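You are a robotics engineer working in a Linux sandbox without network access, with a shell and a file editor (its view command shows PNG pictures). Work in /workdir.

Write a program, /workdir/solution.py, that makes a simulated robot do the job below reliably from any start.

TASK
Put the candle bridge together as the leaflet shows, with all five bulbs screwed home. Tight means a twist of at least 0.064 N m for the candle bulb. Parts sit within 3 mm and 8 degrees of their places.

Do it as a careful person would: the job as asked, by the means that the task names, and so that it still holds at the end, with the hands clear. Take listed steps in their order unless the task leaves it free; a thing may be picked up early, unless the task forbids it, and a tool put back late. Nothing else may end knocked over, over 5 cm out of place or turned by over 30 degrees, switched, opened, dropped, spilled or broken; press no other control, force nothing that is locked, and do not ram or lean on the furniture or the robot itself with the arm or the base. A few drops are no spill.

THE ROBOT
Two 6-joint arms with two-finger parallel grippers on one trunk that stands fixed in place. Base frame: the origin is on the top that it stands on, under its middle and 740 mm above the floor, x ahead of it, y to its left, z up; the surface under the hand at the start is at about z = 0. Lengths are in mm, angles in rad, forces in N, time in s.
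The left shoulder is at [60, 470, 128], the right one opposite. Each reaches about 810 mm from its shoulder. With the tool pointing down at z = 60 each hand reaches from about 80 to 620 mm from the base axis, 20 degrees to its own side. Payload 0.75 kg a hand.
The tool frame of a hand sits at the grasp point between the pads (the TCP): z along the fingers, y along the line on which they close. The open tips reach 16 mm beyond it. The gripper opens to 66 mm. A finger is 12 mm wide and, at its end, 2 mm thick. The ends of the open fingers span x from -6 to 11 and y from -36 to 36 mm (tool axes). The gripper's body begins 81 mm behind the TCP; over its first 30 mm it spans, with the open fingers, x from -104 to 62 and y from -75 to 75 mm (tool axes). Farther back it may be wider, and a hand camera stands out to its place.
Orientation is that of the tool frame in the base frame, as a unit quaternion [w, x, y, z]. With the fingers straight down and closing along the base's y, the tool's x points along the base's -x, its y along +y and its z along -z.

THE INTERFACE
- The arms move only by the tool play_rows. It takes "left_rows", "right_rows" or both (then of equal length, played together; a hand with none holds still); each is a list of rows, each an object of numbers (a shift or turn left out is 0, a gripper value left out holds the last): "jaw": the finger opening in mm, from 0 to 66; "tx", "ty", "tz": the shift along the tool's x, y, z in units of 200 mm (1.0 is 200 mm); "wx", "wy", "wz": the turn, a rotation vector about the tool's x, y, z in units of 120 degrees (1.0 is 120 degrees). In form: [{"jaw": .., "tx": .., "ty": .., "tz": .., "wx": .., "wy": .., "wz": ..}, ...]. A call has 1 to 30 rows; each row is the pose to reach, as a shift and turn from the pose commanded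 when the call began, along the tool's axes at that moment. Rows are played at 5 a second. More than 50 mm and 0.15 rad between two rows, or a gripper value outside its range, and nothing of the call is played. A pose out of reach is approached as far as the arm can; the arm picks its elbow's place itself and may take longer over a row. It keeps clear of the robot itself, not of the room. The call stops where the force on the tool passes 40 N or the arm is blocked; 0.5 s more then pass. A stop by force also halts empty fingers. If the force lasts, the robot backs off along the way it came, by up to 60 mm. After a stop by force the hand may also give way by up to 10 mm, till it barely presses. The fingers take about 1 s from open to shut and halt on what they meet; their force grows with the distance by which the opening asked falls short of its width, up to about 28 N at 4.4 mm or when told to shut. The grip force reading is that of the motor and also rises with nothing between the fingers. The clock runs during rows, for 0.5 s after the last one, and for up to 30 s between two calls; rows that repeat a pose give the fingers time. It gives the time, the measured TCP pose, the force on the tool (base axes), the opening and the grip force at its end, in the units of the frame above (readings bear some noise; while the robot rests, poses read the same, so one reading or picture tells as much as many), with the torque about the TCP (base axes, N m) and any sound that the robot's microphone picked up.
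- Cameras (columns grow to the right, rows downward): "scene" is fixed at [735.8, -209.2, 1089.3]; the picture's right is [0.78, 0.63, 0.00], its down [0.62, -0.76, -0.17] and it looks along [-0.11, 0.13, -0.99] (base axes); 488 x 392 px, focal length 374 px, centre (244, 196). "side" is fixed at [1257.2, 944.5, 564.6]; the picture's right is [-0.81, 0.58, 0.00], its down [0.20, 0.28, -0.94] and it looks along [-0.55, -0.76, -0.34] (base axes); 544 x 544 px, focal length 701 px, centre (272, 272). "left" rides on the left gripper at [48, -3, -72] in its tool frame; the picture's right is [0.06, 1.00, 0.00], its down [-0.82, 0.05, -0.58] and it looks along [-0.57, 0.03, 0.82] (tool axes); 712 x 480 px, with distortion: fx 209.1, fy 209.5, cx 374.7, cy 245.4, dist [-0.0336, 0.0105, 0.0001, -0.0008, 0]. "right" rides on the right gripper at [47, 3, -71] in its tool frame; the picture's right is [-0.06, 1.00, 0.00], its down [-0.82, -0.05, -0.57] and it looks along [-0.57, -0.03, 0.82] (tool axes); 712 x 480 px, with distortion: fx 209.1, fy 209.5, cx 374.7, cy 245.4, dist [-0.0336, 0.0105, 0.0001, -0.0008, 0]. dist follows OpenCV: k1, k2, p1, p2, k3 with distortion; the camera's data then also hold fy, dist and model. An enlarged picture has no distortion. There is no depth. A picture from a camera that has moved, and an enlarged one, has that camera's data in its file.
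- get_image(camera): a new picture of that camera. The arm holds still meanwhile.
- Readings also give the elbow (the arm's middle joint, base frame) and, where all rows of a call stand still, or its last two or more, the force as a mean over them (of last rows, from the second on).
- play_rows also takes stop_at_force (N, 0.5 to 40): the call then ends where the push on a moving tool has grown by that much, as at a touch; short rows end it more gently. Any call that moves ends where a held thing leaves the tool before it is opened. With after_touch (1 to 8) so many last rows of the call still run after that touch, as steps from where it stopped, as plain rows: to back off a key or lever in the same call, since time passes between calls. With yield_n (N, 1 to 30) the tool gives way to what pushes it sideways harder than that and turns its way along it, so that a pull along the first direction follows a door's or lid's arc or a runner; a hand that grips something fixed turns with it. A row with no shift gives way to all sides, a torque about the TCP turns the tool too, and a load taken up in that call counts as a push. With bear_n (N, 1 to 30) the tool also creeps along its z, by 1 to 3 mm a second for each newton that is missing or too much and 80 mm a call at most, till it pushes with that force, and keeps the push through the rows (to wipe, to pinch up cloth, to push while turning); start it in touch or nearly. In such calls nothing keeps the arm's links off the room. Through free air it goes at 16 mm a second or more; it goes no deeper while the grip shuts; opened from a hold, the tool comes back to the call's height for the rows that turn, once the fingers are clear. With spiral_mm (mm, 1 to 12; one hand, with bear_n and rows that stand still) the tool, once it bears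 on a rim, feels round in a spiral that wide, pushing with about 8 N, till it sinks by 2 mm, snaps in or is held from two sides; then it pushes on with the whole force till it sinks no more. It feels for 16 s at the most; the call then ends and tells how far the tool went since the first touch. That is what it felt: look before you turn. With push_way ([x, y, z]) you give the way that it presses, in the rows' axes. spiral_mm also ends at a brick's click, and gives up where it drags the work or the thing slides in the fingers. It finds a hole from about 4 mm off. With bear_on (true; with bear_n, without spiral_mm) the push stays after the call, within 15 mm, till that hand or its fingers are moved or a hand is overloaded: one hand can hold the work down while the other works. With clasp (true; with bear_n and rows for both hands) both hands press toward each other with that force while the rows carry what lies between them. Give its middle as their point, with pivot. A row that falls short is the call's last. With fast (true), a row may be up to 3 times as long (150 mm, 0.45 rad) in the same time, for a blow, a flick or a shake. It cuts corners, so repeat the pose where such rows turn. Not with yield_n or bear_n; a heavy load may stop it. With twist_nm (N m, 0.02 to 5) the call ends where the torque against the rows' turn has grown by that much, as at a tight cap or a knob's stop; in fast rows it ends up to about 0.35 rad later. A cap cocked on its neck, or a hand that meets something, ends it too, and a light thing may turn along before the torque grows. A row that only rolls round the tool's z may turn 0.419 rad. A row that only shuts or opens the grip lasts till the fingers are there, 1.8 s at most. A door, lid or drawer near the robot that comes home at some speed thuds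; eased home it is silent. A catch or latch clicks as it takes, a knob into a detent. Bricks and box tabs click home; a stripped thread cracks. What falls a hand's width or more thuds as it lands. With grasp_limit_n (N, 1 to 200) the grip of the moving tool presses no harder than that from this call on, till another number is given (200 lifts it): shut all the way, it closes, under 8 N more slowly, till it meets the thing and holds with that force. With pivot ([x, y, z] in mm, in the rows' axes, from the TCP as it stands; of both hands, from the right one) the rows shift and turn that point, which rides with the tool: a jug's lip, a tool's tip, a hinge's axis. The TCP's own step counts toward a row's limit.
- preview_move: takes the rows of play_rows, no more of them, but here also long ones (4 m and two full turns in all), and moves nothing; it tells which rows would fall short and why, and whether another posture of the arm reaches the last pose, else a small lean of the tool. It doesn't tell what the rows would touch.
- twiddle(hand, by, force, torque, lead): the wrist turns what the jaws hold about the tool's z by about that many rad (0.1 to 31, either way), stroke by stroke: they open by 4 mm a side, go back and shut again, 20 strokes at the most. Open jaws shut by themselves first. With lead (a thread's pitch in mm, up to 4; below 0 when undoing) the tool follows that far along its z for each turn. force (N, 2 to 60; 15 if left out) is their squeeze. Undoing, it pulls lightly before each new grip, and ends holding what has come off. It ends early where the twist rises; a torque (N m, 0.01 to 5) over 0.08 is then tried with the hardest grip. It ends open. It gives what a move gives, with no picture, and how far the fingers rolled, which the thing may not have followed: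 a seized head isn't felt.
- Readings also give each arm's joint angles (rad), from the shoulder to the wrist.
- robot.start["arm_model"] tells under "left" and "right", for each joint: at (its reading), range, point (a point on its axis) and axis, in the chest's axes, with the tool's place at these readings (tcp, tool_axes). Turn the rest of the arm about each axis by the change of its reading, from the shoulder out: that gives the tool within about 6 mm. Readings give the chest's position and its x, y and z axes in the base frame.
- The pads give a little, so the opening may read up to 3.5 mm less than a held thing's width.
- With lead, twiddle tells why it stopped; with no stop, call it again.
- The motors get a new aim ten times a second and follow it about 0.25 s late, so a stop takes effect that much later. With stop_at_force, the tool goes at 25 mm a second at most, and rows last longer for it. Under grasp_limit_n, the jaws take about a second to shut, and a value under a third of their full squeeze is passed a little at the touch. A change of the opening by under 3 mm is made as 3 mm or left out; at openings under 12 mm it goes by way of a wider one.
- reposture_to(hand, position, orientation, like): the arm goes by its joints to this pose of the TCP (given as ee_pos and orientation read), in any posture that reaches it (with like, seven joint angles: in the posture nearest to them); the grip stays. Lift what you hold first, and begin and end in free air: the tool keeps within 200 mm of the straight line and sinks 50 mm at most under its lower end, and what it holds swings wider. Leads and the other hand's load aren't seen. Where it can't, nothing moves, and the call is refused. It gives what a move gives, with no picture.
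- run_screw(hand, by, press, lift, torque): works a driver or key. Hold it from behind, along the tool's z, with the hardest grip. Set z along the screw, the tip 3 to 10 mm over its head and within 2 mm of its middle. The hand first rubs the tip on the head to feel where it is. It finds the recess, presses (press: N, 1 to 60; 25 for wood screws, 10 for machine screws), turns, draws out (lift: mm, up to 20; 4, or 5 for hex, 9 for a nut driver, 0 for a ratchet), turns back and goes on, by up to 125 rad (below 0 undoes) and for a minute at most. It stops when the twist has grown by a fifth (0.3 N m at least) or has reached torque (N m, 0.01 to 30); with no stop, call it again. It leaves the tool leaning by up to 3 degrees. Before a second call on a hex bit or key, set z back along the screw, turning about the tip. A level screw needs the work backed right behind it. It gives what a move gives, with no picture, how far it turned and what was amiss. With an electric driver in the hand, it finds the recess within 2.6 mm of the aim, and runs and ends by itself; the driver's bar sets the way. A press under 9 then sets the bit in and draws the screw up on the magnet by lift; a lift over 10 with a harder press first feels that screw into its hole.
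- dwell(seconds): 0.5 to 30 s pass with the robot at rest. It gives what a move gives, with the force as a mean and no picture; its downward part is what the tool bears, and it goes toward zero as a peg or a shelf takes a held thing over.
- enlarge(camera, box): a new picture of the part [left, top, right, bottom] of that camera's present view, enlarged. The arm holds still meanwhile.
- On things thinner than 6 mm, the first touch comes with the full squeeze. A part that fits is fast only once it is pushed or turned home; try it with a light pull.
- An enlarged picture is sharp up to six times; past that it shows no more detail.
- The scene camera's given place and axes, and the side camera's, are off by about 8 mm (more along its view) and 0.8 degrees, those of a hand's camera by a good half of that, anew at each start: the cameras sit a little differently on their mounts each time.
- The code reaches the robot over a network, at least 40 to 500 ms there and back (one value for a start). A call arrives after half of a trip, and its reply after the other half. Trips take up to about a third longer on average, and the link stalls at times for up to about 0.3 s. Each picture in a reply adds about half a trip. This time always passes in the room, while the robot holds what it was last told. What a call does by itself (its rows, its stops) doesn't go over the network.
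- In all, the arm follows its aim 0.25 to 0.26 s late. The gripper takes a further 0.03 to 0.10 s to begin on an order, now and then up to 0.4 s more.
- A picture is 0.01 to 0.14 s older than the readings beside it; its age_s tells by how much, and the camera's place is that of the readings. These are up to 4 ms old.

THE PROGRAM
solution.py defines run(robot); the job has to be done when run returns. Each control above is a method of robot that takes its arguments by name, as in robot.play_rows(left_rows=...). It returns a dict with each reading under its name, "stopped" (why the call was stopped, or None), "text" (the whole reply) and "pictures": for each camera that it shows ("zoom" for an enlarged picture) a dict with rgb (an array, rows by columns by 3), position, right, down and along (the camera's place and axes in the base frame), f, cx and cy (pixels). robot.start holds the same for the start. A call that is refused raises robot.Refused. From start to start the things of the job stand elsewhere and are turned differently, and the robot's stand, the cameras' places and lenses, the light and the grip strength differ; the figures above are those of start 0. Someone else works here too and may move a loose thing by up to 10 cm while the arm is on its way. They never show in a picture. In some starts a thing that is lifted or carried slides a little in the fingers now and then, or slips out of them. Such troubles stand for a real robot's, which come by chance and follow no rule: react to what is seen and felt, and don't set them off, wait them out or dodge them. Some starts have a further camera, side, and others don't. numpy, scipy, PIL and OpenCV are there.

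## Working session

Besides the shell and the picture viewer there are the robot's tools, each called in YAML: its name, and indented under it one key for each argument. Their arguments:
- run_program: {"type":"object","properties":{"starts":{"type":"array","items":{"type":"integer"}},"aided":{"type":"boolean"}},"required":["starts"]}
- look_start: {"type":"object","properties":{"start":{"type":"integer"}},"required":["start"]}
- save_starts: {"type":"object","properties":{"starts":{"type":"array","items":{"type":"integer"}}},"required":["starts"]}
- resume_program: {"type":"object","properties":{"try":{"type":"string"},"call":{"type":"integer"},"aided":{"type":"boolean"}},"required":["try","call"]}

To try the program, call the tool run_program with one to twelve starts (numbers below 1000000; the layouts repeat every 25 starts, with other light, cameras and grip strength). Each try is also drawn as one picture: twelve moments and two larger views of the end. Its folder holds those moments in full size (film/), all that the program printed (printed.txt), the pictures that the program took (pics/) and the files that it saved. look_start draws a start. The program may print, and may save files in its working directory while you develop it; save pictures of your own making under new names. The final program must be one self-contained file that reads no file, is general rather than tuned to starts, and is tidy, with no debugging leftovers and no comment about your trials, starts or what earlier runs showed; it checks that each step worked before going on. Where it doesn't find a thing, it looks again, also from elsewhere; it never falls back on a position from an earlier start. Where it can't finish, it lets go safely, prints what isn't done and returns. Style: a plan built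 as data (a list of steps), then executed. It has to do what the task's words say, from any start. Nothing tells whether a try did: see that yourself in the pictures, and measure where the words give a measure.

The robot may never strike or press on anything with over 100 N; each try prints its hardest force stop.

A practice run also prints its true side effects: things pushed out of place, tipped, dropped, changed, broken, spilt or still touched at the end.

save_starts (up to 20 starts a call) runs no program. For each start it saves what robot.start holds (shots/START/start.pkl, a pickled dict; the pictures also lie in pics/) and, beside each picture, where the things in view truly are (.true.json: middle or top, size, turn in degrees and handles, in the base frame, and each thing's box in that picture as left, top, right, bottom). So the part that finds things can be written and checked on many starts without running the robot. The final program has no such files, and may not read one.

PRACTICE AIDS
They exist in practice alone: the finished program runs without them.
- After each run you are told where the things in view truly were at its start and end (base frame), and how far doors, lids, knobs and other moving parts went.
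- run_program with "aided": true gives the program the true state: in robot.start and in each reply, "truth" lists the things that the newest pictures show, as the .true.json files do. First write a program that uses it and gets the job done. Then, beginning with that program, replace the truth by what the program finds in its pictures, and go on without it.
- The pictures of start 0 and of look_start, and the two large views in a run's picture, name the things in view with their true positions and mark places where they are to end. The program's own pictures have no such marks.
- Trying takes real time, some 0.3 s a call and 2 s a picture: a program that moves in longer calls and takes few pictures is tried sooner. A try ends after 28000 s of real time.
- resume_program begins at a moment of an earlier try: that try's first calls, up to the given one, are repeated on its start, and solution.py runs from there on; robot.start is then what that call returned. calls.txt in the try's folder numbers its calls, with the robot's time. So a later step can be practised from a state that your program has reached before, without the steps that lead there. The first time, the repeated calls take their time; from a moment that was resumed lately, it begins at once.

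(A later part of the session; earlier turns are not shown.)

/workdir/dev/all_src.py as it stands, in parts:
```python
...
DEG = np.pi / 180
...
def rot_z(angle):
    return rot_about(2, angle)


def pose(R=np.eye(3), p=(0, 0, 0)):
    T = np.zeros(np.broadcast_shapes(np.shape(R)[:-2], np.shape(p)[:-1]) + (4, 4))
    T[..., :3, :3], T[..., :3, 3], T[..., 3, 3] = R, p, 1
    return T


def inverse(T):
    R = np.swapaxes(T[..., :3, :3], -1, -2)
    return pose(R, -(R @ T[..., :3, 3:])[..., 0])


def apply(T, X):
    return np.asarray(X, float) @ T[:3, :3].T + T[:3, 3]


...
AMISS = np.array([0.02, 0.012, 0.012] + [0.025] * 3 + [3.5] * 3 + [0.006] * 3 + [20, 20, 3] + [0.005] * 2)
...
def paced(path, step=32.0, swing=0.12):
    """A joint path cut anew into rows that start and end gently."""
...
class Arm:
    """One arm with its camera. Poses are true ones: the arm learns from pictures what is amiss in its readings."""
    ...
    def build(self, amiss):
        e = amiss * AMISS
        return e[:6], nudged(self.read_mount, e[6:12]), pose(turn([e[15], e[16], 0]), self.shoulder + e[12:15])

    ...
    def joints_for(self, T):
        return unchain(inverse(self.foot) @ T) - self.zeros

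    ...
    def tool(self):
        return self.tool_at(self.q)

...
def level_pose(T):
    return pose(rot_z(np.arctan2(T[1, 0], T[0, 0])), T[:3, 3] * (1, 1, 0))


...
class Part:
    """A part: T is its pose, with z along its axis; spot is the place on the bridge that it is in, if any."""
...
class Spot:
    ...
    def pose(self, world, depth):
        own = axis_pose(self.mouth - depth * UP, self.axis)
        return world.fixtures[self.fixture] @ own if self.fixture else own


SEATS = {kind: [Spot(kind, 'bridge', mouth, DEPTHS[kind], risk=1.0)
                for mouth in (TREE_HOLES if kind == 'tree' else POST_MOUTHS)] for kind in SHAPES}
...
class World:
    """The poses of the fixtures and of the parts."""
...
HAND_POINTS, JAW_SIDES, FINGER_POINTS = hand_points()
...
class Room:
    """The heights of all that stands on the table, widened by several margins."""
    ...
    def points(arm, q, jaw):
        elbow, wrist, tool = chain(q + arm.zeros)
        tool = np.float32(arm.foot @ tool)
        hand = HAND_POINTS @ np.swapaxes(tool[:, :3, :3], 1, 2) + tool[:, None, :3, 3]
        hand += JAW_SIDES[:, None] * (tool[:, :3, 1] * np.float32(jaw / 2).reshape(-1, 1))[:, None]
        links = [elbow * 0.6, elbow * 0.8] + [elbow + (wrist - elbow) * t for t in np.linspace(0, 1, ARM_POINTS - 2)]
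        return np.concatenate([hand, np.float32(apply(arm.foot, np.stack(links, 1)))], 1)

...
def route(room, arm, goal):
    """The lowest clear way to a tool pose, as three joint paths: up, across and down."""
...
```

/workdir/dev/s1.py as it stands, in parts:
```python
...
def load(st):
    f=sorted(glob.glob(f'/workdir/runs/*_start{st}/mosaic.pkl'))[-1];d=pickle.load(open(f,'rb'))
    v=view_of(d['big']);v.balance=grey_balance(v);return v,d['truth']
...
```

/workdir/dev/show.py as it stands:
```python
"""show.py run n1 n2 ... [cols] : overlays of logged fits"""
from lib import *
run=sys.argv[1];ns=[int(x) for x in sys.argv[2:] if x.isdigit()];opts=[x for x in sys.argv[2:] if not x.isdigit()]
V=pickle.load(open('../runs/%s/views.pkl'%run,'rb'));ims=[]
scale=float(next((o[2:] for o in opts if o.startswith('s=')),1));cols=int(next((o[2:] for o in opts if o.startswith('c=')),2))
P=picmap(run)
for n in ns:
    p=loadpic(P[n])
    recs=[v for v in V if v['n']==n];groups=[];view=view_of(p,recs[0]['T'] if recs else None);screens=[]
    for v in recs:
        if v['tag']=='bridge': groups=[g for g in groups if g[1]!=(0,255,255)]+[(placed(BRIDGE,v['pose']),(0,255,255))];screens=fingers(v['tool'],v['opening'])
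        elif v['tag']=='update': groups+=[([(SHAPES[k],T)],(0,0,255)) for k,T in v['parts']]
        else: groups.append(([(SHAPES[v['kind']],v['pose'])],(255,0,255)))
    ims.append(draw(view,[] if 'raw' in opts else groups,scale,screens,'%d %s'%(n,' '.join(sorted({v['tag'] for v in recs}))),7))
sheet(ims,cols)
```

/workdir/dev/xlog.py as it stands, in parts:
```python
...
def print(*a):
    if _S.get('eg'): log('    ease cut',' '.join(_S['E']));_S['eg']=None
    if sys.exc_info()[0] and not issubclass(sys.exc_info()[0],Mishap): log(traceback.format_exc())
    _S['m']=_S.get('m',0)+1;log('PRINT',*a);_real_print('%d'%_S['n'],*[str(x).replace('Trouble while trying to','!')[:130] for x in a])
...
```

```bash
cd /workdir/dev; cat > t2.py <<'EOF'
from lib import *
import types,re
np.set_printoptions(precision=1,suppress=True,linewidth=200)
run='031_start10';V=pickle.load(open('../runs/%s/views.pkl'%run,'rb'))
st=pickle.load(open('../shots/10/start.pkl','rb'));arm=Arm(types.SimpleNamespace(start=st),'left')
arm.amiss=np.array([-24.2,8.8,-7.8,40.6,-48.7,-5.9,-1.1,3.8,1.8,3.7,-0.5,-0.9,7.2,7.,-0.6,2.8,-2.7])/([1000]*6+[1]*3+[1000]*3+[1]*3+[1000]*2)/AMISS
arm.zeros,arm.mount,arm.foot=arm.build(arm.amiss)
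B=[v['pose'] for v in V if v['tag']=='bridge' and v['n']==1090][-1]
fx={'bridge':level_pose(B),'rack':pose(rot_z(-.7*DEG),(475,-382,0)),'stand':pose(rot_z(2.7*DEG),(470,307,0)),'leaflet':pose(rot_z(-1.2*DEG),(275,43,0)),'edge':pose(p=(695,0,0))}
w=World(fx)
for k in SEATS:
    for s in SEATS[k][:4 if k=='bulb' else 5]: w.parts.append(Part(k,s.pose(w,s.at_rest if k!='bulb' else 9.7)))
tree=w.parts[3];room=Room(w);tool={v['n']:v['T']@inverse(arm.mount) for v in V}
for a,b in ((1090,1093),(1093,1095),(1105,1107),(1107,1109),(1122,1125)):
    arm.q=arm.joints_for(tool[a]);arm.jaw=arm.opening=32;arm.held=None
    legs=route(room,arm,tool[b]);rows=np.vstack([paced(l,s) for l,s in zip(legs,(22,32,18)) if len(l)>1])
    X=Room.points(arm,rows,32);d=np.linalg.norm(X-apply(tree.T,(0,0,40)),axis=-1);i,j=np.unravel_index(d.argmin(),d.shape)
    print(a,b,len(rows),'rows; nearest %.0f at row %d point'%(d.min(),i),HAND_POINTS[j] if j<len(HAND_POINTS) else j,X[i,j],'lowest',X[...,2].min(),'tree',tree.T[:3,3],'q',arm.q,arm.joints_for(tool[b]))
EOF
python3 t2.py; python3 show.py 031_start10 1093 1107 1122 1125 s=0.5 c=4 raw
```

```text
1090 1093 20 rows; nearest 112 at row 0 point [-0.7  1.5 16. ] [399.5  53.9 145.8] lowest 96.22116 tree [450.7  78.1   8.8] q [-1.   0.7  0.7  0.2  1.7 -1.4] [-0.7  0.4  1.3  0.   1.6 -0. ]
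1093 1095 4 rows; nearest 91 at row 3 point [-105.  -23.  -96.] [465.2 108.7 133.4] lowest 42.215935 tree [450.7  78.1   8.8] q [-0.7  0.4  1.3  0.   1.6 -0. ] [-0.7  0.4  1.5  0.   1.4 -0.1]
1105 1107 24 rows; nearest 86 at row 2 point [-105.  -23.  -96.] [463.6 102.4 129.9] lowest 41.340595 tree [450.7  78.1   8.8] q [-0.7  0.5  1.5  0.   1.4 -0. ] [-0.3  0.8  1.  -1.3  2.   1.9]
1107 1109 5 rows; nearest 98 at row 4 point [ 18.1  15.4 -13. ] [439.1 113.  140. ] lowest 108.079834 tree [450.7  78.1   8.8] q [-0.3  0.8  1.  -1.3  2.   1.9] [-0.4  0.7  1.2 -1.3  1.9  2. ]
1122 1125 42 rows; nearest 105 at row 12 point [-17.5  21.1 -25. ] [423.1 123.  139.7] lowest 124.723145 tree [450.7  78.1   8.8] q [-0.4  0.7  1.2 -1.3  1.9  2. ] [-0.8  0.5  1.1 -0.   1.6 -2.8]
```

View /workdir/m.png

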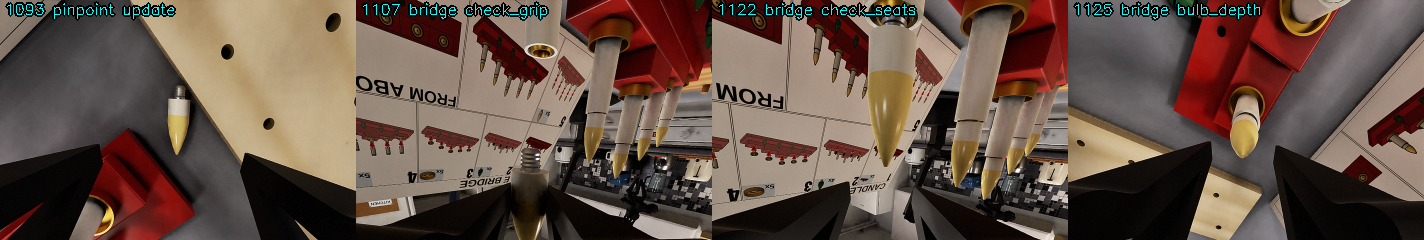

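```bash
cd /workdir; F='check_grip|update|bridge n|before open'; W=260 dev/L 031_start2 60 235 | grep -vE "$F" | grep -E "TAKE|INSERT|PRINT|ease|let go" | cut -c1-250 | sed -n '4,16p'; echo; W=260 dev/L 031_start5 420 460 | grep -vE "$F" | cut -c1-230 | head -16
```

```text
 81 175 let go, foot off rest [-0.5 0.1 -1.5] F [-2.2, 3.9, 0.6]
 84 179 TAKE right tree [445. -3.7 144. ] tilt0 h20/45 jaw32 > bridge[ 31 -42] 2.5 cpu12
 95 206 ease 16.5/1.1/1/1 10.7/0.6/1/1 5.1/0.6/1/0 0.5/0.3/3/1 0.1/1.4/0/3 miss [-1.4 0.3 0.1] F [-2.7, -1.9, 0.2]
 98 210 INSERT tree bridge[ 31 -42] h20/46 jaw32 q [ 0.4 1. 0.9 0.8 1.6 -1.9]
 112 234 ease 9.9/0.4/0/2 9.7/0.7/2/3 8.9/0.7/2/0 5.2/0.6/1/6 3.7/0.9/2/7 3.4/1.3/8/8 3.4/1.6/7/4 3.3/1.7/8/5 4.8/2.0/0/10 miss [-0.2 2. 4.8] F [-9.2, -5.3, 0.3]
 130 259 ease 13.6/0.9/1/3 11.5/1.0/0/8 8.9/0.7/0/5 8.3/0.4/1/1 8.1/0.5/1/4 7.0/0.9/1/4 5.9/1.8/1/2 3.9/0.7/0/2 3.9/0.7/3/1 3.9/0.6/4/1 3.8/0.5/5/0 4.0/0.6/1/0 miss [ 0.3 -0.4 4. ] F [0.6, 0.2, 1.3]
 145 279 ease 12.8/0.9/3/1 9.1/0.6/1/7 7.4/0.6/1/4 5.6/0.6/0/5 4.1/1.2/3/2 4.1/1.2/3/2 3.9/1.3/6/4 3.9/1.3/5/4 4.1/1.0/0/7 miss [ 0.9 -0.4 4.1] F [-6.7, -2.7, 0.4]
 162 303 ease 13.5/0.7/0/2 11.1/0.6/0/8 10.6/0.5/1/4 8.4/1.6/1/3 5.4/0.1/1/3 5.2/0.2/2/2 4.0/0.8/2/0 4.0/0.8/4/6 4.0/0.7/3/7 4.0/0.9/6/2 4.4/0.3/0/8 miss [-0. -0.2 4.4] F [-8.5, -2.5, 0.5]
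 177 323 ease 12.3/0.5/1/1 9.8/1.6/2/4 6.6/1.0/0/0 6.3/1.2/1/2 4.0/1.3/3/7 3.9/1.3/2/10 3.8/1.2/7/8 3.8/1.3/6/4 4.1/1.5/0/1 miss [-1.3 0.7 4.1] F [-0.7, -1.1, 0.0]
 193 344 ease 13.7/1.0/1/4 11.2/1.5/1/10 10.8/0.5/0/3 9.1/1.1/0/2 5.9/0.7/0/2 4.1/0.3/2/2 4.1/0.2/2/2 4.1/0.3/4/1 4.0/0.5/5/4 4.7/0.2/0/9 miss [-0.2 -0.2 4.7] F [-8.7, -3.3, 0.7]
 197 350 PRINT Trouble while trying to put a tree in place 2: the tree does not go in
 198 351 INSERT tree bridge[ 31 -42] h20/49 jaw32 q [ 0.4 0.9 0.9 0.8 1.5 -1.9]
 210 369 ease 7.2/0.7/0/2 6.2/0.2/1/3 5.2/0.6/3/0 4.3/0.9/4/3 4.2/1.0/6/3 4.1/1.1/7/1 4.3/1.5/1/4 miss [1. 1.1 4.3] F [4.7, 0.7, 1.3]

 420 696 check_seats cup n149 f0.75 l0.64 [0.5 0.4 0.9] 0.5
 420 696 seats [('cup', True, 0)]
 420 696 TAKE right cup [ 508.5 -311.9 17.8] tilt0 h9/45 jaw50 > bridge[-20 82] 3.4 cpu33
 423 710 pinpoint cup n137 f0.29 l0.09 [-0.3 2.1 0. ] 3.2 [ 508.2 -309.8 17.8] tilt3
 425 712 pinpoint cup n325 f0.20 l0.05 [-0.1 1. -0.1] 0.8 [ 508.4 -310.8 17.7] tilt0
 425 712 TAKE right cup [ 572.2 -311. 17.8] tilt0 h9/45 jaw50 > bridge[-20 82] 3.4 cpu34
 427 715 pinpoint cup n135 f0.72 l0.60 [ 0.5 1.2 -0.7] 0.2 [ 572.3 -310.5 17.1] tilt0
 429 718 pinpoint cup n335 f0.81 l0.79 [ 0.3 -0.4 -0.1] 0.3 [ 572.6 -310.9 17. ] tilt0
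 433 723 ease 30.7/3.7/11/1 31.0/4.4/16/6 31.5/4.8/7/2 miss [ 3. 3.7 31.5] F [2.4, 0.7, 7.8]
 433 723 PRINT Trouble while trying to put a cup in place 4: the fingers do not get round a cup
 433 723 TAKE right cup [ 452.3 -269.7 17.8] tilt0 h9/45 jaw50 > bridge[-20 82] 3.4 cpu35
 435 727 pinpoint cup n103 f0.70 l0.54 [ 4.5 -5.9 5.5] 2.9 [ 446.2 -263.1 11.3] tilt2
 435 727 follow_part failed
 435 727 TAKE right cup [ 508.3 -311.4 17.8] tilt0 h9/45 jaw50 > bridge[-20 82] 3.4 cpu36
 437 730 pinpoint cup n135 f0.66 l0.57 [-0. 0.3 -0.5] 0.3 [ 508. -310.6 17.3] tilt0
 439 732 pinpoint cup n339 f0.79 l0.74 [ 0.3 -0.9 0.1] 0.4 [ 508.3 -311.5 17.4] tilt0
```

```bash
cd /workdir; ls; wc -l src/*.py; cat src/i_job.py
```

```text
dev
lay.py
layouts.txt
log.txt
m.png
m2.png
mont.py
pics
runs
shots
solution.py
src
src_v1
src_v2
src_v3
start0
   305 src/a_geom.py
    66 src/b_models.py
   281 src/c_vision.py
   245 src/d_arm.py
   103 src/e_scene.py
   336 src/f_parts.py
   104 src/g_world.py
   357 src/h_plan.py
   523 src/i_job.py
    48 src/j_run.py
  2368 total


# ---------------------------------------------------------------- the skills

# A bulb sinks by LEAD for each radian that it is turned; TIGHT is the twist, in N m, that it is turned home with.
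LEAD, TIGHT = 1.8 / (2 * np.pi), 0.08
NEAR = 35.0
# Views of the bridge from which an arm learns its errors: a place in the bridge's frame, then tilt, roll and swing.
LESSONS = (((-20, 150, 230), 10, 0, 0), ((0, 110, 230), 25, 70, 0), ((-10, 60, 240), 35, 150, 0),
           ((10, 180, 200), 20, -80, -50), ((-40, 120, 220), 35, -20, 45), ((0, 100, 220), 15, -150, 0),
           ((-20, 200, 170), 45, 0, -20))
FAR_CORNERS = ((330, 0), (620, 0), (380, -540), (620, -540), (380, 540), (620, 540))
SEARCH_PLACES = ((480, 250), (360, 150), (610, 130), (360, 340), (540, 370), (680, 280), (450, 520), (640, 500),
                 (360, 20), (580, 10), (220, 330))
# Where to try next when a part does not go in: along the camera's bearing, and across it.
PROBES = ((0, 0), (0, 0), (1.2, 0), (-1.2, 0), (0, 1.0), (0, -1.0))


def reaching(arm, p, tilt=0, roll=0, swing=0):
    bearing = np.arctan2(p[1] - arm.shoulder[1], p[0] - arm.shoulder[0])
    return pose(tool_axes(bearing + swing * arm.outward * DEG, tilt * DEG, roll * DEG), p)


def parking(arm):
    return reaching(arm, (260, 660 * arm.outward, 290))


def apart(A, B):
    """How far apart two level poses put the ends of a long fixture."""
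    return max(dist(apply(A, end)[:2], apply(B, end)[:2]) for end in ((0, 200, 0), (0, -200, 0)))


class Job:
    """Looking, carrying and screwing, with what is known so far."""

    def __init__(self, robot):
        self.robot, self.arms = robot, [Arm(robot, side) for side in ('left', 'right')]
        self.world = self.scene_pose = None
        self.parked, self.stale, self.shaken = set(), True, False

    # ------------------------------------------------------------ moving

    def go(self, arm, T, without=()):
        """Bring a hand to a pose along a clear way, with the other one parked."""
        for other in self.arms:
            if other is not arm:
                self.park(other)
        self.travel(arm, T, without)

    def travel(self, arm, T, without=()):
        legs = route(Room(self.world, without), arm, T)
        if not legs:
            raise Mishap(f'no clear way for the {arm.side} arm')
        self.parked.discard(arm)
        arm.play(np.vstack([paced(leg, step) for leg, step in zip(legs, (22, 32, 18)) if len(leg) > 1]))

    def park(self, arm):
        if arm not in self.parked:
            if self.world:
                self.travel(arm, parking(arm))
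            else:
                arm.follow(arm.joints_for(parking(arm))[None])
            self.parked.add(arm)

    def hover(self, arm, tool):
        back = clear_above(Room(self.world), arm, shifted(tool, -65 * tool[:3, 2]), 3)
        self.go(arm, back if back[2, 3] < tool[2, 3] + 150 else arm.tool_at(column(arm, tool)[8]))

    def recover(self):
        """After a mishap: notice what has left a hand, and let go of anything that is not being carried."""
        for arm in self.arms:
            if arm.held and arm.grip(0, arm.held.squeeze) < arm.held.width - 6:
                arm.held, self.stale = None, True
            if not arm.held and arm.jaw == 0:
                arm.grip(arm.opening + 10)
        self.shaken = False

    def withdraw(self):
        """Lay down what a hand holds, and take both hands away."""
        for arm in self.arms:
            if arm.held:
                arm.held.seat = arm.held.spot = None
                self.put(arm)
            self.park(arm)

    # ------------------------------------------------------------ looking

    def survey(self):
        """Find the fixtures and the loose parts with the scene camera."""
        for arm in self.arms:
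            self.park(arm)
        view = scene_mosaic(self.robot, self.scene_pose)
        fixtures = find_fixtures(view, self.world is None)
        if not fixtures:
            raise Mishap('the bridge is not in sight')
        if self.world:
            self.world.adopt({name: T for name, T in fixtures.items() if apart(T, self.world.fixtures[name]) > 5})
        else:
            self.world, self.scene_pose = World(fixtures), view.T
        for name in ('rack', 'stand'):
            self.world.update(view, fixtures[name][:3, 3] - (40, 0, 0), 250, phantoms=self.world.phantoms)
        for x, y in FAR_CORNERS:
            around = np.array([x, y, 0.0])
            if self.world.short_of() or any(dist(part.centre, around) < 150 for part in self.world.loose()):
                self.world.update(view, around, 170, phantoms=self.world.phantoms)
        self.stale = False

    def search(self, kind):
        """Look about with the hands' cameras until a loose part of a kind is found."""
        for arm in self.arms if kind in STAND_HOLES else self.arms[::-1]:
            for x, y in SEARCH_PLACES:
                at = np.array([x, y * arm.outward, 10.0])
                if self.look_from_afar(arm, at):
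                    self.world.update(arm.look(1.6, at), at, 120, self.in_the_way(arm))
                if self.world.loose(kind):
                    return
        self.world.phantoms.clear()

    def look_from_afar(self, arm, at, aside=0.0):
        arm.spread_fingers()
        T = viewpoint(Room(self.world), arm, at, self.world.solids('bridge', 'leaflet'), aside)
        if T is not None:
            self.go(arm, T)
        return T is not None

    @staticmethod
    def in_the_way(arm):
        held = [(arm.held.part.shape, arm.tool @ arm.held.grip)] if arm.held else []
        return fingers(arm.tool, arm.opening) + held

    def fit_bridge(self, arm, view, about, spread):
        """The bridge's pose as one picture shows it."""
        T = self.world.fixtures['bridge']
        screens = self.in_the_way(arm) + self.world.solids('leaflet')
        parts = [part.solid for part in self.world.parts if clearance(self.world.solids('bridge')[:1], part.centre) < 160]
        for search in (True, False):
            change = T @ inverse(self.world.fixtures['bridge'])
            fit = fit_edges(view, placed(BRIDGE, T), about, spread, screens + placed(parts, change), search)
            T = fit.moved(T)
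        return T, fit

    def calibrate(self, arm):
        """Learn what is amiss in an arm's readings from views of the bridge."""
        arm.forget()
        arm.spread_fingers()
        bridge = self.world.fixtures['bridge']
        for place, tilt, roll, swing in LESSONS:
            T = reaching(arm, apply(bridge, np.multiply(place, (1, arm.outward, 1))), tilt, roll, swing)
            self.go(arm, shifted(clear_above(Room(self.world), arm, shifted(T, -15 * UP)), 15 * UP))
            view = arm.look(1.6)
            if not arm.sightings:
                known = self.world.solids(*FIXTURES) + self.in_the_way(arm)
                view.balance = arm.balance = grey_balance(view, known)
            seen, fit = self.fit_bridge(arm, view, view.eye.copy(), arm.camera_spread() * 1.5 + spread_of(0.5, 0.002))
            if fit.found > 0.55 and fit.least > 0.33 and fit.count > 250:
                arm.learn(bridge @ inverse(seen) @ view.T, fit.cov)
        arm.calibrated = len(arm.sightings) >= 5
        if not arm.calibrated:
            self.stale = True
            raise Mishap(f'the {arm.side} camera did not find the bridge')

    def find_bridge(self, arm, view, at):
        """The bridge's pose about a point of it, if it is seen; what is known of it follows if it has moved."""
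        known = self.world.fixtures['bridge']
        for shift, angle in ((1.5, 0.006), (8.0, 0.03)):
            T, fit = self.fit_bridge(arm, view, at, spread_of((shift, shift, 1.0), (0.004, 0.004, angle)))
            if fit.found > 0.55 and fit.least > 0.33:
                if fit.count > 250 and apart(T, known) > 1.5:
                    self.world.adopt({'bridge': level_pose(T)})
                return T
            if fit.found > 0.6 and dist(fit.twist[:3]) < 2:
                return T
        return None

    def need_bridge(self, arm, view, at):
        T = self.find_bridge(arm, view, at)
        arm.misses = arm.misses + 1 if T is None else 0
        if T is None:
            self.stale, arm.calibrated = arm.misses > 1, arm.misses < 6 or bool(arm.held)
            raise Mishap('the bridge is not where it was')
        return T

    def fit_part(self, view, shape, T, spread, screens):
        centre = apply(T, shape.centre)
        fit = fit_edges(view.around(centre, shape.radius + 12, 0.15), [(shape, T)], centre, spread, screens, blur=1.2)
        return fit.moved(T), fit

    def pinpoint(self, arm, view, part):
        """Fit a loose part to its edges; says whether they are there."""
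        others = [other.solid for other in self.world.parts if other is not part and dist(other.centre, part.centre) < 90]
        screens = self.in_the_way(arm) + others + self.world.solids('bridge', 'rack', 'stand')
        spread = spread_of((1.5, 1.5, 1.2), 0.04) if part.exact else spread_of((2.5, 2.5, 2.0), 0.09)
        T, fit = self.fit_part(view, part.shape, part.T, spread, screens)
        part.exact = fit.found > 0.42
        if part.exact:
            part.T = T
            part.lift_onto(self.world.terrain, view.eye)
        return part.exact

    def check_grip(self, arm, view, screens=()):
        """See how the part lies in the hand: as it did when last steady, or else slid."""
        carry, R = arm.held, np.kron(np.eye(2), arm.tool[:3, :3])
        for scale in (1.0, 3.0):
            spread = R @ spread_of((1.5 * scale, 0.7, 1.5 * scale), (0.03, 0.08 * scale, 0.03))
            T, fit = self.fit_part(view, carry.part.shape, arm.tool @ carry.steady_grip, spread,
                                   fingers(arm.tool, arm.opening) + list(screens))
            if fit.found > (0.55 if scale == 1 else 0.42):
                carry.grip = inverse(arm.tool) @ T
                if scale > 1 or dist(fit.twist[:3]) > 1.5 or dist(fit.twist[3:]) > 3 * DEG:
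                    carry.steady_grip = carry.grip
                return True
        return False

    def check_seats(self, arm, view, parts):
        """Compare parts on the bridge with their places; one that is seen to sit badly counts as loose again."""
        bridge = self.find_bridge(arm, view, parts[0].centre)
        for part in parts if bridge is not None else ():
            others = [other.solid for other in self.world.parts if other is not part and dist(other.centre, part.centre) < 130]
            change = bridge @ inverse(self.world.fixtures['bridge'])
            due, screens = change @ part.T, self.in_the_way(arm) + others + placed(BRIDGE, bridge)
            T, fit = self.fit_part(view, part.shape, due, spread_of((0.8, 0.8, 1.2), 0.025), screens)
            if fit.count >= 25:
                part.checked = fit.found > 0.4 and dist(T[:3, 3], due[:3, 3]) < 2.8 and angle_between(T[:3, 2], UP) < 7 * DEG
                part.doubts = 0 if part.checked else part.doubts + 1
            if not part.seated and fit.found > 0.4:
                part.T, part.exact = inverse(change) @ T, True

    def inspect(self, kind):
        """Look at every seated part of a kind that has not been seen in its place."""
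        for aside, part in itertools.product((0.0, 1.6, -1.6, 3.1), self.world.seated(kind)):
            at = part.centre + (0.6 * part.shape.r + 5) * directions(np.pi / 2, np.pi + aside)
            arm = self.arms[int(part.centre[1] < 0)]
            if not part.checked and self.look_from_afar(arm, at, aside):
                unchecked = [other for other in self.world.seated(kind) if other is not part and not other.checked]
                self.check_seats(arm, arm.look(1.8, part.centre), [part] + unchecked)
        for part in self.world.seated(kind):
            if not part.checked and part.doubts >= 2:
                self.world.drop(part)
                self.stale = True
            part.checked = True

    # ------------------------------------------------------------ carrying

    def follow_part(self, carry, part):
        """Move a planned grip along with a part that was seen anew; says whether it still serves."""
        planned, T = carry.tool @ carry.grip, part.T
        if part.kind == 'sleeve' and T[:3, 2] @ planned[:3, 2] < 0:
            T = T @ pose(rot_y(np.pi), (0, 0, part.shape.top))
        if dist(T[:3, 3], planned[:3, 3]) > 12 or angle_between(T[:3, 2], planned[:3, 2]) > 10 * DEG:
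            return False
        tools = np.array([nudged(carried_along(carry.tool, planned, T), np.r_[0, 0, 0, T[:3, 2] * a], T[:3, 3])
                          for a in np.array([0, 2, -2, 4, -4, 8, -8]) * DEG])
        cost, jaws = judge(Room(self.world, [part]), carry.arm, tools, carry.width, 12.0)
        k = np.argmin(cost + 0.01 * np.arange(len(tools)))
        carry.part, carry.tool, carry.jaw = part, tools[k], jaws[k]
        return cost[k] < np.inf

    def find_again(self, arm, part):
        """The part that a hovering hand sees where one was thought to be."""
        view, was = arm.look(2, part.centre), part.centre
        if part.spot:
            self.find_bridge(arm, view, was)
        if (part.exact or part.spot) and self.pinpoint(arm, view, part):
            return part
        if part.spot:
            self.world.drop(part)
        self.world.update(view, was, 70, self.in_the_way(arm))
        found = min(self.world.loose(part.kind), key=lambda other: dist(other.centre, was), default=None)
        if not found or dist(found.centre, was) > 25:
            if part.kind in self.world.short_of():
                self.world.phantoms.append(part)
                self.stale = True
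            raise Mishap(f'a {part.kind} is not where it was')
        self.pinpoint(arm, view, found)
        return found

    def take(self, carry):
        """Look at a part from afar and from near, grip it and lift it; leaves it be if it lies otherwise than planned."""
        arm = carry.arm
        arm.spread_fingers()
        self.hover(arm, carry.tool)
        part = self.find_again(arm, carry.part)
        part.failures += 0.3
        if not self.follow_part(carry, part):
            return
        arm.jaw = float(carry.jaw)
        self.go(arm, arm.tool_at(column(arm, carry.tool)[4]))
        if not (self.pinpoint(arm, arm.look(3, part.centre), part) and self.follow_part(carry, part)):
            part.failures += 0.7
            return
        arm.jaw, start, goal = float(carry.jaw), raised(carry.tool, 22), apply(carry.tool, PAD)
        part.failures, part.exact = part.failures + 2, False
        arm.slide(start, 8)
        if arm.ease(PAD, goal, unit(goal - apply(start, PAD)), 5, 8, 1.2) > 3.5:
            raise Mishap(f'the fingers do not get round a {part.kind}')
        opening = arm.grip(0, carry.squeeze)
        if not -5 < opening - carry.width < 1.5:
            raise Mishap(f'the grip on a {part.kind} reads {opening} mm')
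        carry.grip = carry.steady_grip = inverse(arm.tool) @ carry.tool @ carry.grip
        arm.held = carry
        self.world.drop(part)
        arm.follow(column(arm, arm.tool)[1:4], 9)
        self.check_grip(arm, arm.look(2.5, apply(arm.tool @ carry.grip, part.shape.centre)))
        carry.steady_grip = carry.grip

    def put(self, arm):
        """Bring the held part to its spot, or to the best one that its true grip allows."""
        carry = arm.held
        carry.failures += 1
        if carry.failures > 3:
            carry.seat = carry.spot = None
        planner = Planner(self.world, self.arms, carry.part.kind, carry.seat)
        spot, tool, jaw = planner.leave(carry) or self.any_rest(arm)
        if not spot.fixture:
            self.set_down(arm, spot, tool, jaw)
        elif self.insert(arm, spot, tool, jaw, planner.room):
            part = self.let_go(arm, jaw, spot.pose(self.world, spot.at_rest))
            part.spot, part.seated = spot, spot is carry.seat
            arm.follow(column(arm, arm.tool)[1:6], 14)
            self.check_seats(arm, arm.look(1.8, part.centre), [part])

    def any_rest(self, arm):
        """A pose in which the hand can let go of its part just over the table, however the part lies in it."""
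        room, carry = Room(self.world), arm.held
        spot = min(table_spots(self.world, room, carry.part.kind, True), key=lambda spot: dist(spot.mouth, arm.shoulder))
        tool = reaching(arm, spot.mouth * (1, 1, 0))
        tool[2, 3] = max(18, 1 - apply(tool @ carry.grip, carry.part.shape.corners)[:, 2].min())
        T = tool @ carry.grip
        return Spot(carry.part.kind, None, T[:3, 3], axis=T[:3, 2]), tool, min(carry.width + 20, WIDE_OPEN)

    def let_go(self, arm, jaw, T):
        part, arm.held = Part(arm.held.part.kind, T), None
        self.world.add(part)
        arm.grip(jaw)
        return part

    def set_down(self, arm, spot, tool, jaw):
        """Lower the held part onto the table and let go."""
        carry, T = arm.held, spot.pose(self.world, 0)
        self.go(arm, shifted(tool, 25 * UP))
        self.check_grip(arm, arm.look(2.5, apply(arm.tool @ carry.grip, carry.part.shape.centre)))
        tool = carried_along(tool, tool @ carry.grip, T)
        tool[2, 3] += max(0, 2 - Room.points(arm, arm.joints_for(tool)[None], jaw)[0, :, 2].min())
        arm.slide(shifted(tool, 10 * UP), 6)
        arm.ease(PAD, apply(tool, PAD) - 1.5 * UP, -UP, 3, 0, 3)
        self.let_go(arm, jaw, T)
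        arm.follow(column(arm, arm.tool)[1:4], 9)

    def insert(self, arm, spot, tool, jaw, room):
        """Line the held part up over a hole or post, feel it in and lower it; gives up if its grip no longer serves."""
        carry, kind = arm.held, spot.kind
        mouth = spot.pose(self.world, 0)[:3, 3]

        def look():
            view = arm.look(1.8, (mouth + apply(arm.tool, PAD)) / 2)
            if not self.check_grip(arm, view, self.world.solids('bridge')):
                raise Mishap(f'the {kind} is not seen in the hand')
            return view

        def at_depth(depth):
            return carried_along(tool, tool @ carry.grip, pose(p=mouth - depth * UP))

        def depth_now():
            return mouth[2] - (arm.tool @ carry.grip)[2, 3]

        def deepest():
            depths = np.linspace(spot.let_go, spot.at_rest + (1 if kind in STAND_HOLES else -4), 10)
            way = arm.joints_for(np.array([at_depth(depth) for depth in depths]))
            roomy = (room.cost(arm, way, jaw) < 0.5) & within_limits(way)
            return depths[max(np.argmin(np.r_[roomy, False]) - 1, 0)]

        self.hover(arm, at_depth(-ABOVE))
        bridge = self.find_bridge(arm, look(), mouth)
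        mouth = apply(self.need_bridge(arm, arm.look(1.2, mouth), mouth) if bridge is None else bridge, spot.mouth)
        self.go(arm, at_depth(-ABOVE - 2))
        for probe in PROBES:
            mouth = apply(self.need_bridge(arm, look(), mouth), spot.mouth)
            mouth += rot_z(np.arctan2(*(mouth - arm.camera[:3, 3])[1::-1])) @ (*probe, 0)
            if judge(room, arm, at_depth(min(spot.let_go, 7))[None], carry.width - 4, 10.0)[0][0] == np.inf:
                return False
            arm.slide(at_depth(-9), 4)
            arm.ease(carry.grip[:3, 3], mouth - 5 * UP, -UP, 2, 5)
            look()
            if depth_now() > 2.2:
                height, depth = apply(inverse(carry.grip), PAD)[2], deepest()
                if kind != 'bulb':
                    arm.ease(apply(carry.grip, height * UP), mouth + (height - depth) * UP, -UP, 2 + depth / 8, 0, 1.5)
                if depth_now() > spot.enough:
                    return True
            arm.slide(shifted(arm.tool, (depth_now() + 8) * UP), 8)
            arm.slide(at_depth(-ABOVE - 10), 8)
            arm.slide(at_depth(-ABOVE - 2), 8)
        raise Mishap(f'the {kind} does not go in')

    def plan_carry(self, seat):
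        """The next carry towards filling a seat: of a part for it, or of one that is in the way."""
        world, parts = self.world, self.world.loose(seat.kind)
        carry = Planner(world, self.arms, seat.kind, seat).first_carry(parts) if world.is_free(seat) else None
        if carry:
            carry.seat = seat
            return carry
        marks = [part.centre for part in parts] + [seat.pose(world, 0)[:3, 3]]
        gaps = {other: min(dist(other.centre, mark) or np.inf for mark in marks) for other in world.loose()}
        for other in sorted(gaps, key=gaps.get)[:4]:
            if not carry and gaps[other] < 120 and Planner(world, self.arms, seat.kind, seat, [other]).first_carry(parts):
                carry = Planner(world, self.arms, other.kind).first_carry([other])
        return carry

    def fill(self, seat):
        """One move towards filling a seat."""
        for arm in self.arms:
            if arm.held:
                return self.put(arm)
        if not self.world.loose(seat.kind):
            self.survey()
        if not self.world.loose(seat.kind):
            self.search(seat.kind)
        carry = self.plan_carry(seat)
        if not carry:
            for part in self.world.loose(seat.kind):
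                self.look_closer(part)
            raise Mishap(f'no {seat.kind} can be taken')
        return self.take(carry)

    def look_closer(self, part):
        arm, was = self.arms[int(part.centre[1] < 0)], part.centre
        part.failures += 1
        if self.look_from_afar(arm, was + 8 * UP, part.failures * 1.3):
            view = arm.look(2, was)
            for found in self.world.update(view, was, 70, self.in_the_way(arm)):
                self.pinpoint(arm, view, found)

    # ------------------------------------------------------------ screwing

    def bulb_depth(self, arm, bulb):
        """The mouth of a bulb's socket, and how deep the bulb is in it."""
        view = arm.look(1.8, bulb.T[:3, 3])
        bridge = self.need_bridge(arm, view, bulb.T[:3, 3])
        mouth = apply(bridge, bulb.spot.mouth)
        T = bridge @ inverse(self.world.fixtures['bridge']) @ bulb.T
        T, fit = self.fit_part(view, bulb.shape, T, spread_of((0.3, 0.3, 1.5), 0.02),
                               self.in_the_way(arm) + placed(BRIDGE, bridge))
        bulb.doubts = bulb.doubts + 1 if fit.found < 0.35 else 0
        if bulb.doubts:
            bulb.checked = False
            raise Mishap('a bulb is not seen in its socket')
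        depth = mouth[2] - T[2, 3]
        bulb.T = bulb.spot.pose(self.world, depth)
        return mouth, depth

    def screw(self, seat):
        """Turn a bulb clockwise, stroke by stroke, until it is seen to be down and twice resists, or the pads slip on it."""
        bulb = self.world.in_seat(seat)
        if bulb.doubts and not bulb.checked:
            return self.inspect('bulb')
        stroke = longest_stroke(Room(self.world, [bulb]), self.arms, seat.pose(self.world, BULB_HOME))
        if not stroke:
            raise Mishap('no hand can turn the bulb')
        arm, grip, start, arc = stroke
        start += np.arctan2(self.world.fixtures['bridge'][1, 0], self.world.fixtures['bridge'][0, 0])

        def tools(turns, depths):
            return pose(rot_z(start - turns), mouth - np.multiply.outer(depths, UP)) @ inverse(grip)

        mouth, arm.jaw = seat.pose(self.world, 0)[:3, 3], SCREW_JAW
        self.go(arm, raised(tools(0.0, 0.0), NEAR))
        mouth, depth = self.bulb_depth(arm, bulb)
        turned, history, stalled, stalls = 0.0, [], False, 0
        while turned < 50 and len(history) < 40:
            arm.settle(tools(0.0, depth), (1.5, 1.5, 2), PAD, 2)
            mouth, depth = self.bulb_depth(arm, bulb)
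            history.append((turned, depth))
            if depth > BULB_HOME - 1.2:
                stalls += stalled
                if stalls >= 2 or any(turned - then > 8 and depth - was < 0.6 for then, was in history):
                    bulb.tight = bulb.checked = True
                    break
            turns = np.linspace(0, min(arc, max(BULB_HOME - depth, 0) / LEAD + 2.9), 60)
            depths = np.minimum(depth + turns * LEAD, max(depth, BULB_HOME))
            arm.settle(tools(0.0, depth), (0.7, 0.7, 1.2), grip[:3, 3], 4)
            k, stalled = self.stroke(arm, arm.joints_for(tools(turns, depths + 0.7)))
            turned, depth = turned + turns[k], depths[k]
            arm.follow(arm.joints_for(tools(turns[k::-1], np.full(k + 1, depth))))
        arm.follow(column(arm, arm.tool)[1:6], 14)
        if not bulb.tight:
            raise Mishap('the bulb does not go home')

    @staticmethod
    def stroke(arm, path):
        """Grip a bulb, turn it along a joint path and let go; gives the point reached and whether the twist rose."""
        if abs(arm.grip(0, SCREW_SQUEEZE) - 16.5) > 3:
            raise Mishap('the fingers missed the bulb')
        try:
            arm.play(paced(path), touching=True, twist_nm=TIGHT)
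            stalled = False
        except Stopped:
            stalled = True
        arm.grip(SCREW_JAW)
        return int(np.abs(path - arm.q).sum(1).argmin()), stalled

    # ------------------------------------------------------------ what is done

    def is_steady(self):
        return not self.shaken

    def is_surveyed(self):
        return not self.stale

    @staticmethod
    def is_calibrated(arm):
        return arm.calibrated

    def is_filled(self, seat):
        return bool(self.world and self.world.in_seat(seat))

    def is_tight(self, seat):
        return self.is_filled(seat) and self.world.in_seat(seat).tight

    def is_inspected(self, kind):
        return all(self.is_filled(seat) and self.world.in_seat(seat).checked for seat in SEATS[kind])

    def is_withdrawn(self):
        return all(arm in self.parked and not arm.held for arm in self.arms)
```

```bash
cd /workdir; cat src/j_run.py src/g_world.py
```

```text
# ---------------------------------------------------------------- the plan

# The leaflet's order of the kinds; within a kind, the places that are hardest to reach come first.
ORDER = {'tree': (1, 2, 0, 3), 'cup': (4, 3, 2, 1, 0), 'sleeve': (4, 3, 2, 1, 0), 'bulb': (0, 1, 2, 3, 4)}
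Step = namedtuple('Step', 'words action is_done subject tries')


def make_plan(job):
    plan = [Step('get over a mishap', job.recover, job.is_steady, (), 100),
            Step('find the bridge and the parts', job.survey, job.is_surveyed, (), 20)]
    plan += [Step(f'line the {arm.side} arm up with the bridge', job.calibrate, job.is_calibrated, (arm,), 6)
             for arm in job.arms]
    for kind, places in ORDER.items():
        for place in places:
            seat = SEATS[kind][place]
            plan.append(Step(f'put a {kind} in place {place + 1}', job.fill, job.is_filled, (seat,), 30))
            if kind == 'bulb':
                plan.append(Step(f'screw bulb {place + 1} home', job.screw, job.is_tight, (seat,), 6))
        plan.append(Step(f'check the {kind}s', job.inspect, job.is_inspected, (kind,), 6))
    return plan + [Step('take the hands away', job.withdraw, job.is_withdrawn, (), 5)]


def unfinished(plan):
    return [step for step in plan if not step.is_done(*step.subject)]


def execute(job, plan):
    """Work on the first step that is not done, until all are done or one has had all its tries."""
    tried = Counter()
    while (left := unfinished(plan)) and tried[left[0]] < left[0].tries:
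        step = left[0]
        tried[step] += 1
        try:
            step.action(*step.subject)
        except (Mishap, job.robot.Refused, ArithmeticError, LookupError, ValueError, cv2.error) as mishap:
            print(f'Trouble while trying to {step.words}: {mishap}')
            job.shaken = True


def run(robot):
    job = Job(robot)
    plan = make_plan(job)
    execute(job, plan)
    execute(job, [plan[0], plan[-1]])
    for step in unfinished(plan):
        print('Not done:', step.words)


# ---------------------------------------------------------------- what is known of the workplace

COUNTS = {'tree': 4, 'cup': 5, 'sleeve': 5, 'bulb': 5}
POST_MOUTHS = [foot + POST_HEIGHT * UP for foot in POST_FEET]
# How far below the mouth of its place a part's foot is: at the least and as a rule when it is let go, and at rest.
DEPTHS = {'tree': (4.5, 9.0, 12.0), 'cup': (6.0, 22.0, POST_HEIGHT + 0.7), 'sleeve': (10.0, 35.0, POST_HEIGHT - 1.7),
          'bulb': (2.3, 4.2, 4.2)}
STAND_DEPTHS = {'tree': 12.0, 'bulb': 10.3}
BULB_HOME = 9.7


class Spot:
    """A place for a part: a hole or post of a fixture with the depths below its mouth, or a patch of the table."""

    def __init__(self, kind, fixture, mouth, depths=(0.0, 0.0, 0.0), axis=UP, risk=0.0):
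        self.kind, self.fixture, self.mouth, self.axis = kind, fixture, np.array(mouth, float), axis
        (self.enough, self.let_go, self.at_rest), self.risk = depths, risk

    def pose(self, world, depth):
        own = axis_pose(self.mouth - depth * UP, self.axis)
        return world.fixtures[self.fixture] @ own if self.fixture else own


SEATS = {kind: [Spot(kind, 'bridge', mouth, DEPTHS[kind], risk=1.0)
                for mouth in (TREE_HOLES if kind == 'tree' else POST_MOUTHS)] for kind in SHAPES}
STAND_SPOTS = [Spot(kind, 'stand', mouth, (depth,) * 3) for kind, depth in STAND_DEPTHS.items() for mouth in STAND_HOLES[kind]]
SOCKET_SPOTS = [Spot('tree', 'bridge', mouth, (7.0, 9.0, 11.0), risk=0.7) for mouth in POST_MOUTHS[1:4]]


class World:
    """The poses of the fixtures and of the parts."""

    def __init__(self, fixtures):
        self.fixtures, self.parts, self.phantoms = fixtures, [], []
        self.terrain = Terrain(fixtures)

    def solids(self, *names):
        return [solid for name in names for solid in placed(FIXTURES[name], self.fixtures[name])]

    def screens(self):
        return [(LEAFLET_SPACE, self.fixtures['leaflet']), (BEYOND_TABLE, self.fixtures['edge'])]

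    def loose(self, kind=None):
        return [part for part in self.parts if not part.seated and kind in (None, part.kind)]

    def seated(self, kind=None):
        return [part for part in self.parts if part.seated and kind in (None, part.kind)]

    def aboard(self):
        return [part for part in self.parts if part.spot]

    def in_seat(self, seat):
        return next((part for part in self.seated() if part.spot is seat), None)

    def short_of(self):
        return [kind for kind, count in COUNTS.items() if sum(part.kind == kind for part in self.parts) < count]

    def adopt(self, fixtures):
        """Take in new poses of fixtures; the parts on the bridge ride with it."""
        back = inverse(self.fixtures['bridge'])
        self.fixtures.update(fixtures)
        for part in self.aboard():
            part.T = self.fixtures['bridge'] @ back @ part.T
        self.terrain = Terrain(self.fixtures)

    def is_free(self, spot):
        T = spot.pose(self, spot.at_rest)
        centre, r = apply(T, SHAPES[spot.kind].centre), SHAPES[spot.kind].r
        others = self.parts if spot.kind == 'tree' else self.loose()
        return not self.in_seat(spot) and clearance([part.solid for part in others], centre) > r + 1

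    def update(self, view, around, radius, screens=(), phantoms=()):
        """Find anew the parts that a view shows about a point; those that it hides are kept as they were."""
        evidence = Evidence(view.around(around, radius + 45, 0.8), self.terrain, self.solids('bridge', 'rack', 'stand'),
                            self.screens() + list(screens))
        inside = [part for part in self.parts if not part.spot and dist(part.centre[:2], around[:2]) < radius]
        shown = [part for part in inside if evidence.shows(part, [other for other in self.parts if other is not part])]
        kept = [part for part in self.parts if part not in shown]
        evidence.explain(kept)
        homes = [Part(spot.kind, spot.pose(self, spot.at_rest)) for spot in STAND_SPOTS]
        found = evidence.find(around, radius, [part for part in homes if dist(part.centre[:2], around[:2]) < radius])
        found = [part for part in found
                 if not any(other.kind == part.kind and dist(other.centre, part.centre) < 12 for other in phantoms)]
        for part in found:
            twins = [old for old in self.loose(part.kind) if dist(old.centre, part.centre) < 1.6 * part.shape.r]
            part.failures = max([old.failures for old in twins], default=0)
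            kept = [old for old in kept if old not in twins]
        self.parts = kept + found
        for kind, count in COUNTS.items():
            spare = sum(part.kind == kind for part in self.parts) - count
            for part in sorted(self.loose(kind), key=lambda part: part.share + 0.1 * (part in found))[:max(spare, 0)]:
                self.parts.remove(part)
        return [part for part in found if part in self.parts]

    def add(self, part):
        self.parts.append(part)
        self.phantoms = [other for other in self.phantoms if dist(other.centre, part.centre) > 30]

    def drop(self, part):
        """Forget a part that is not where it was thought to be."""
        if part in self.parts:
            self.parts.remove(part)
```

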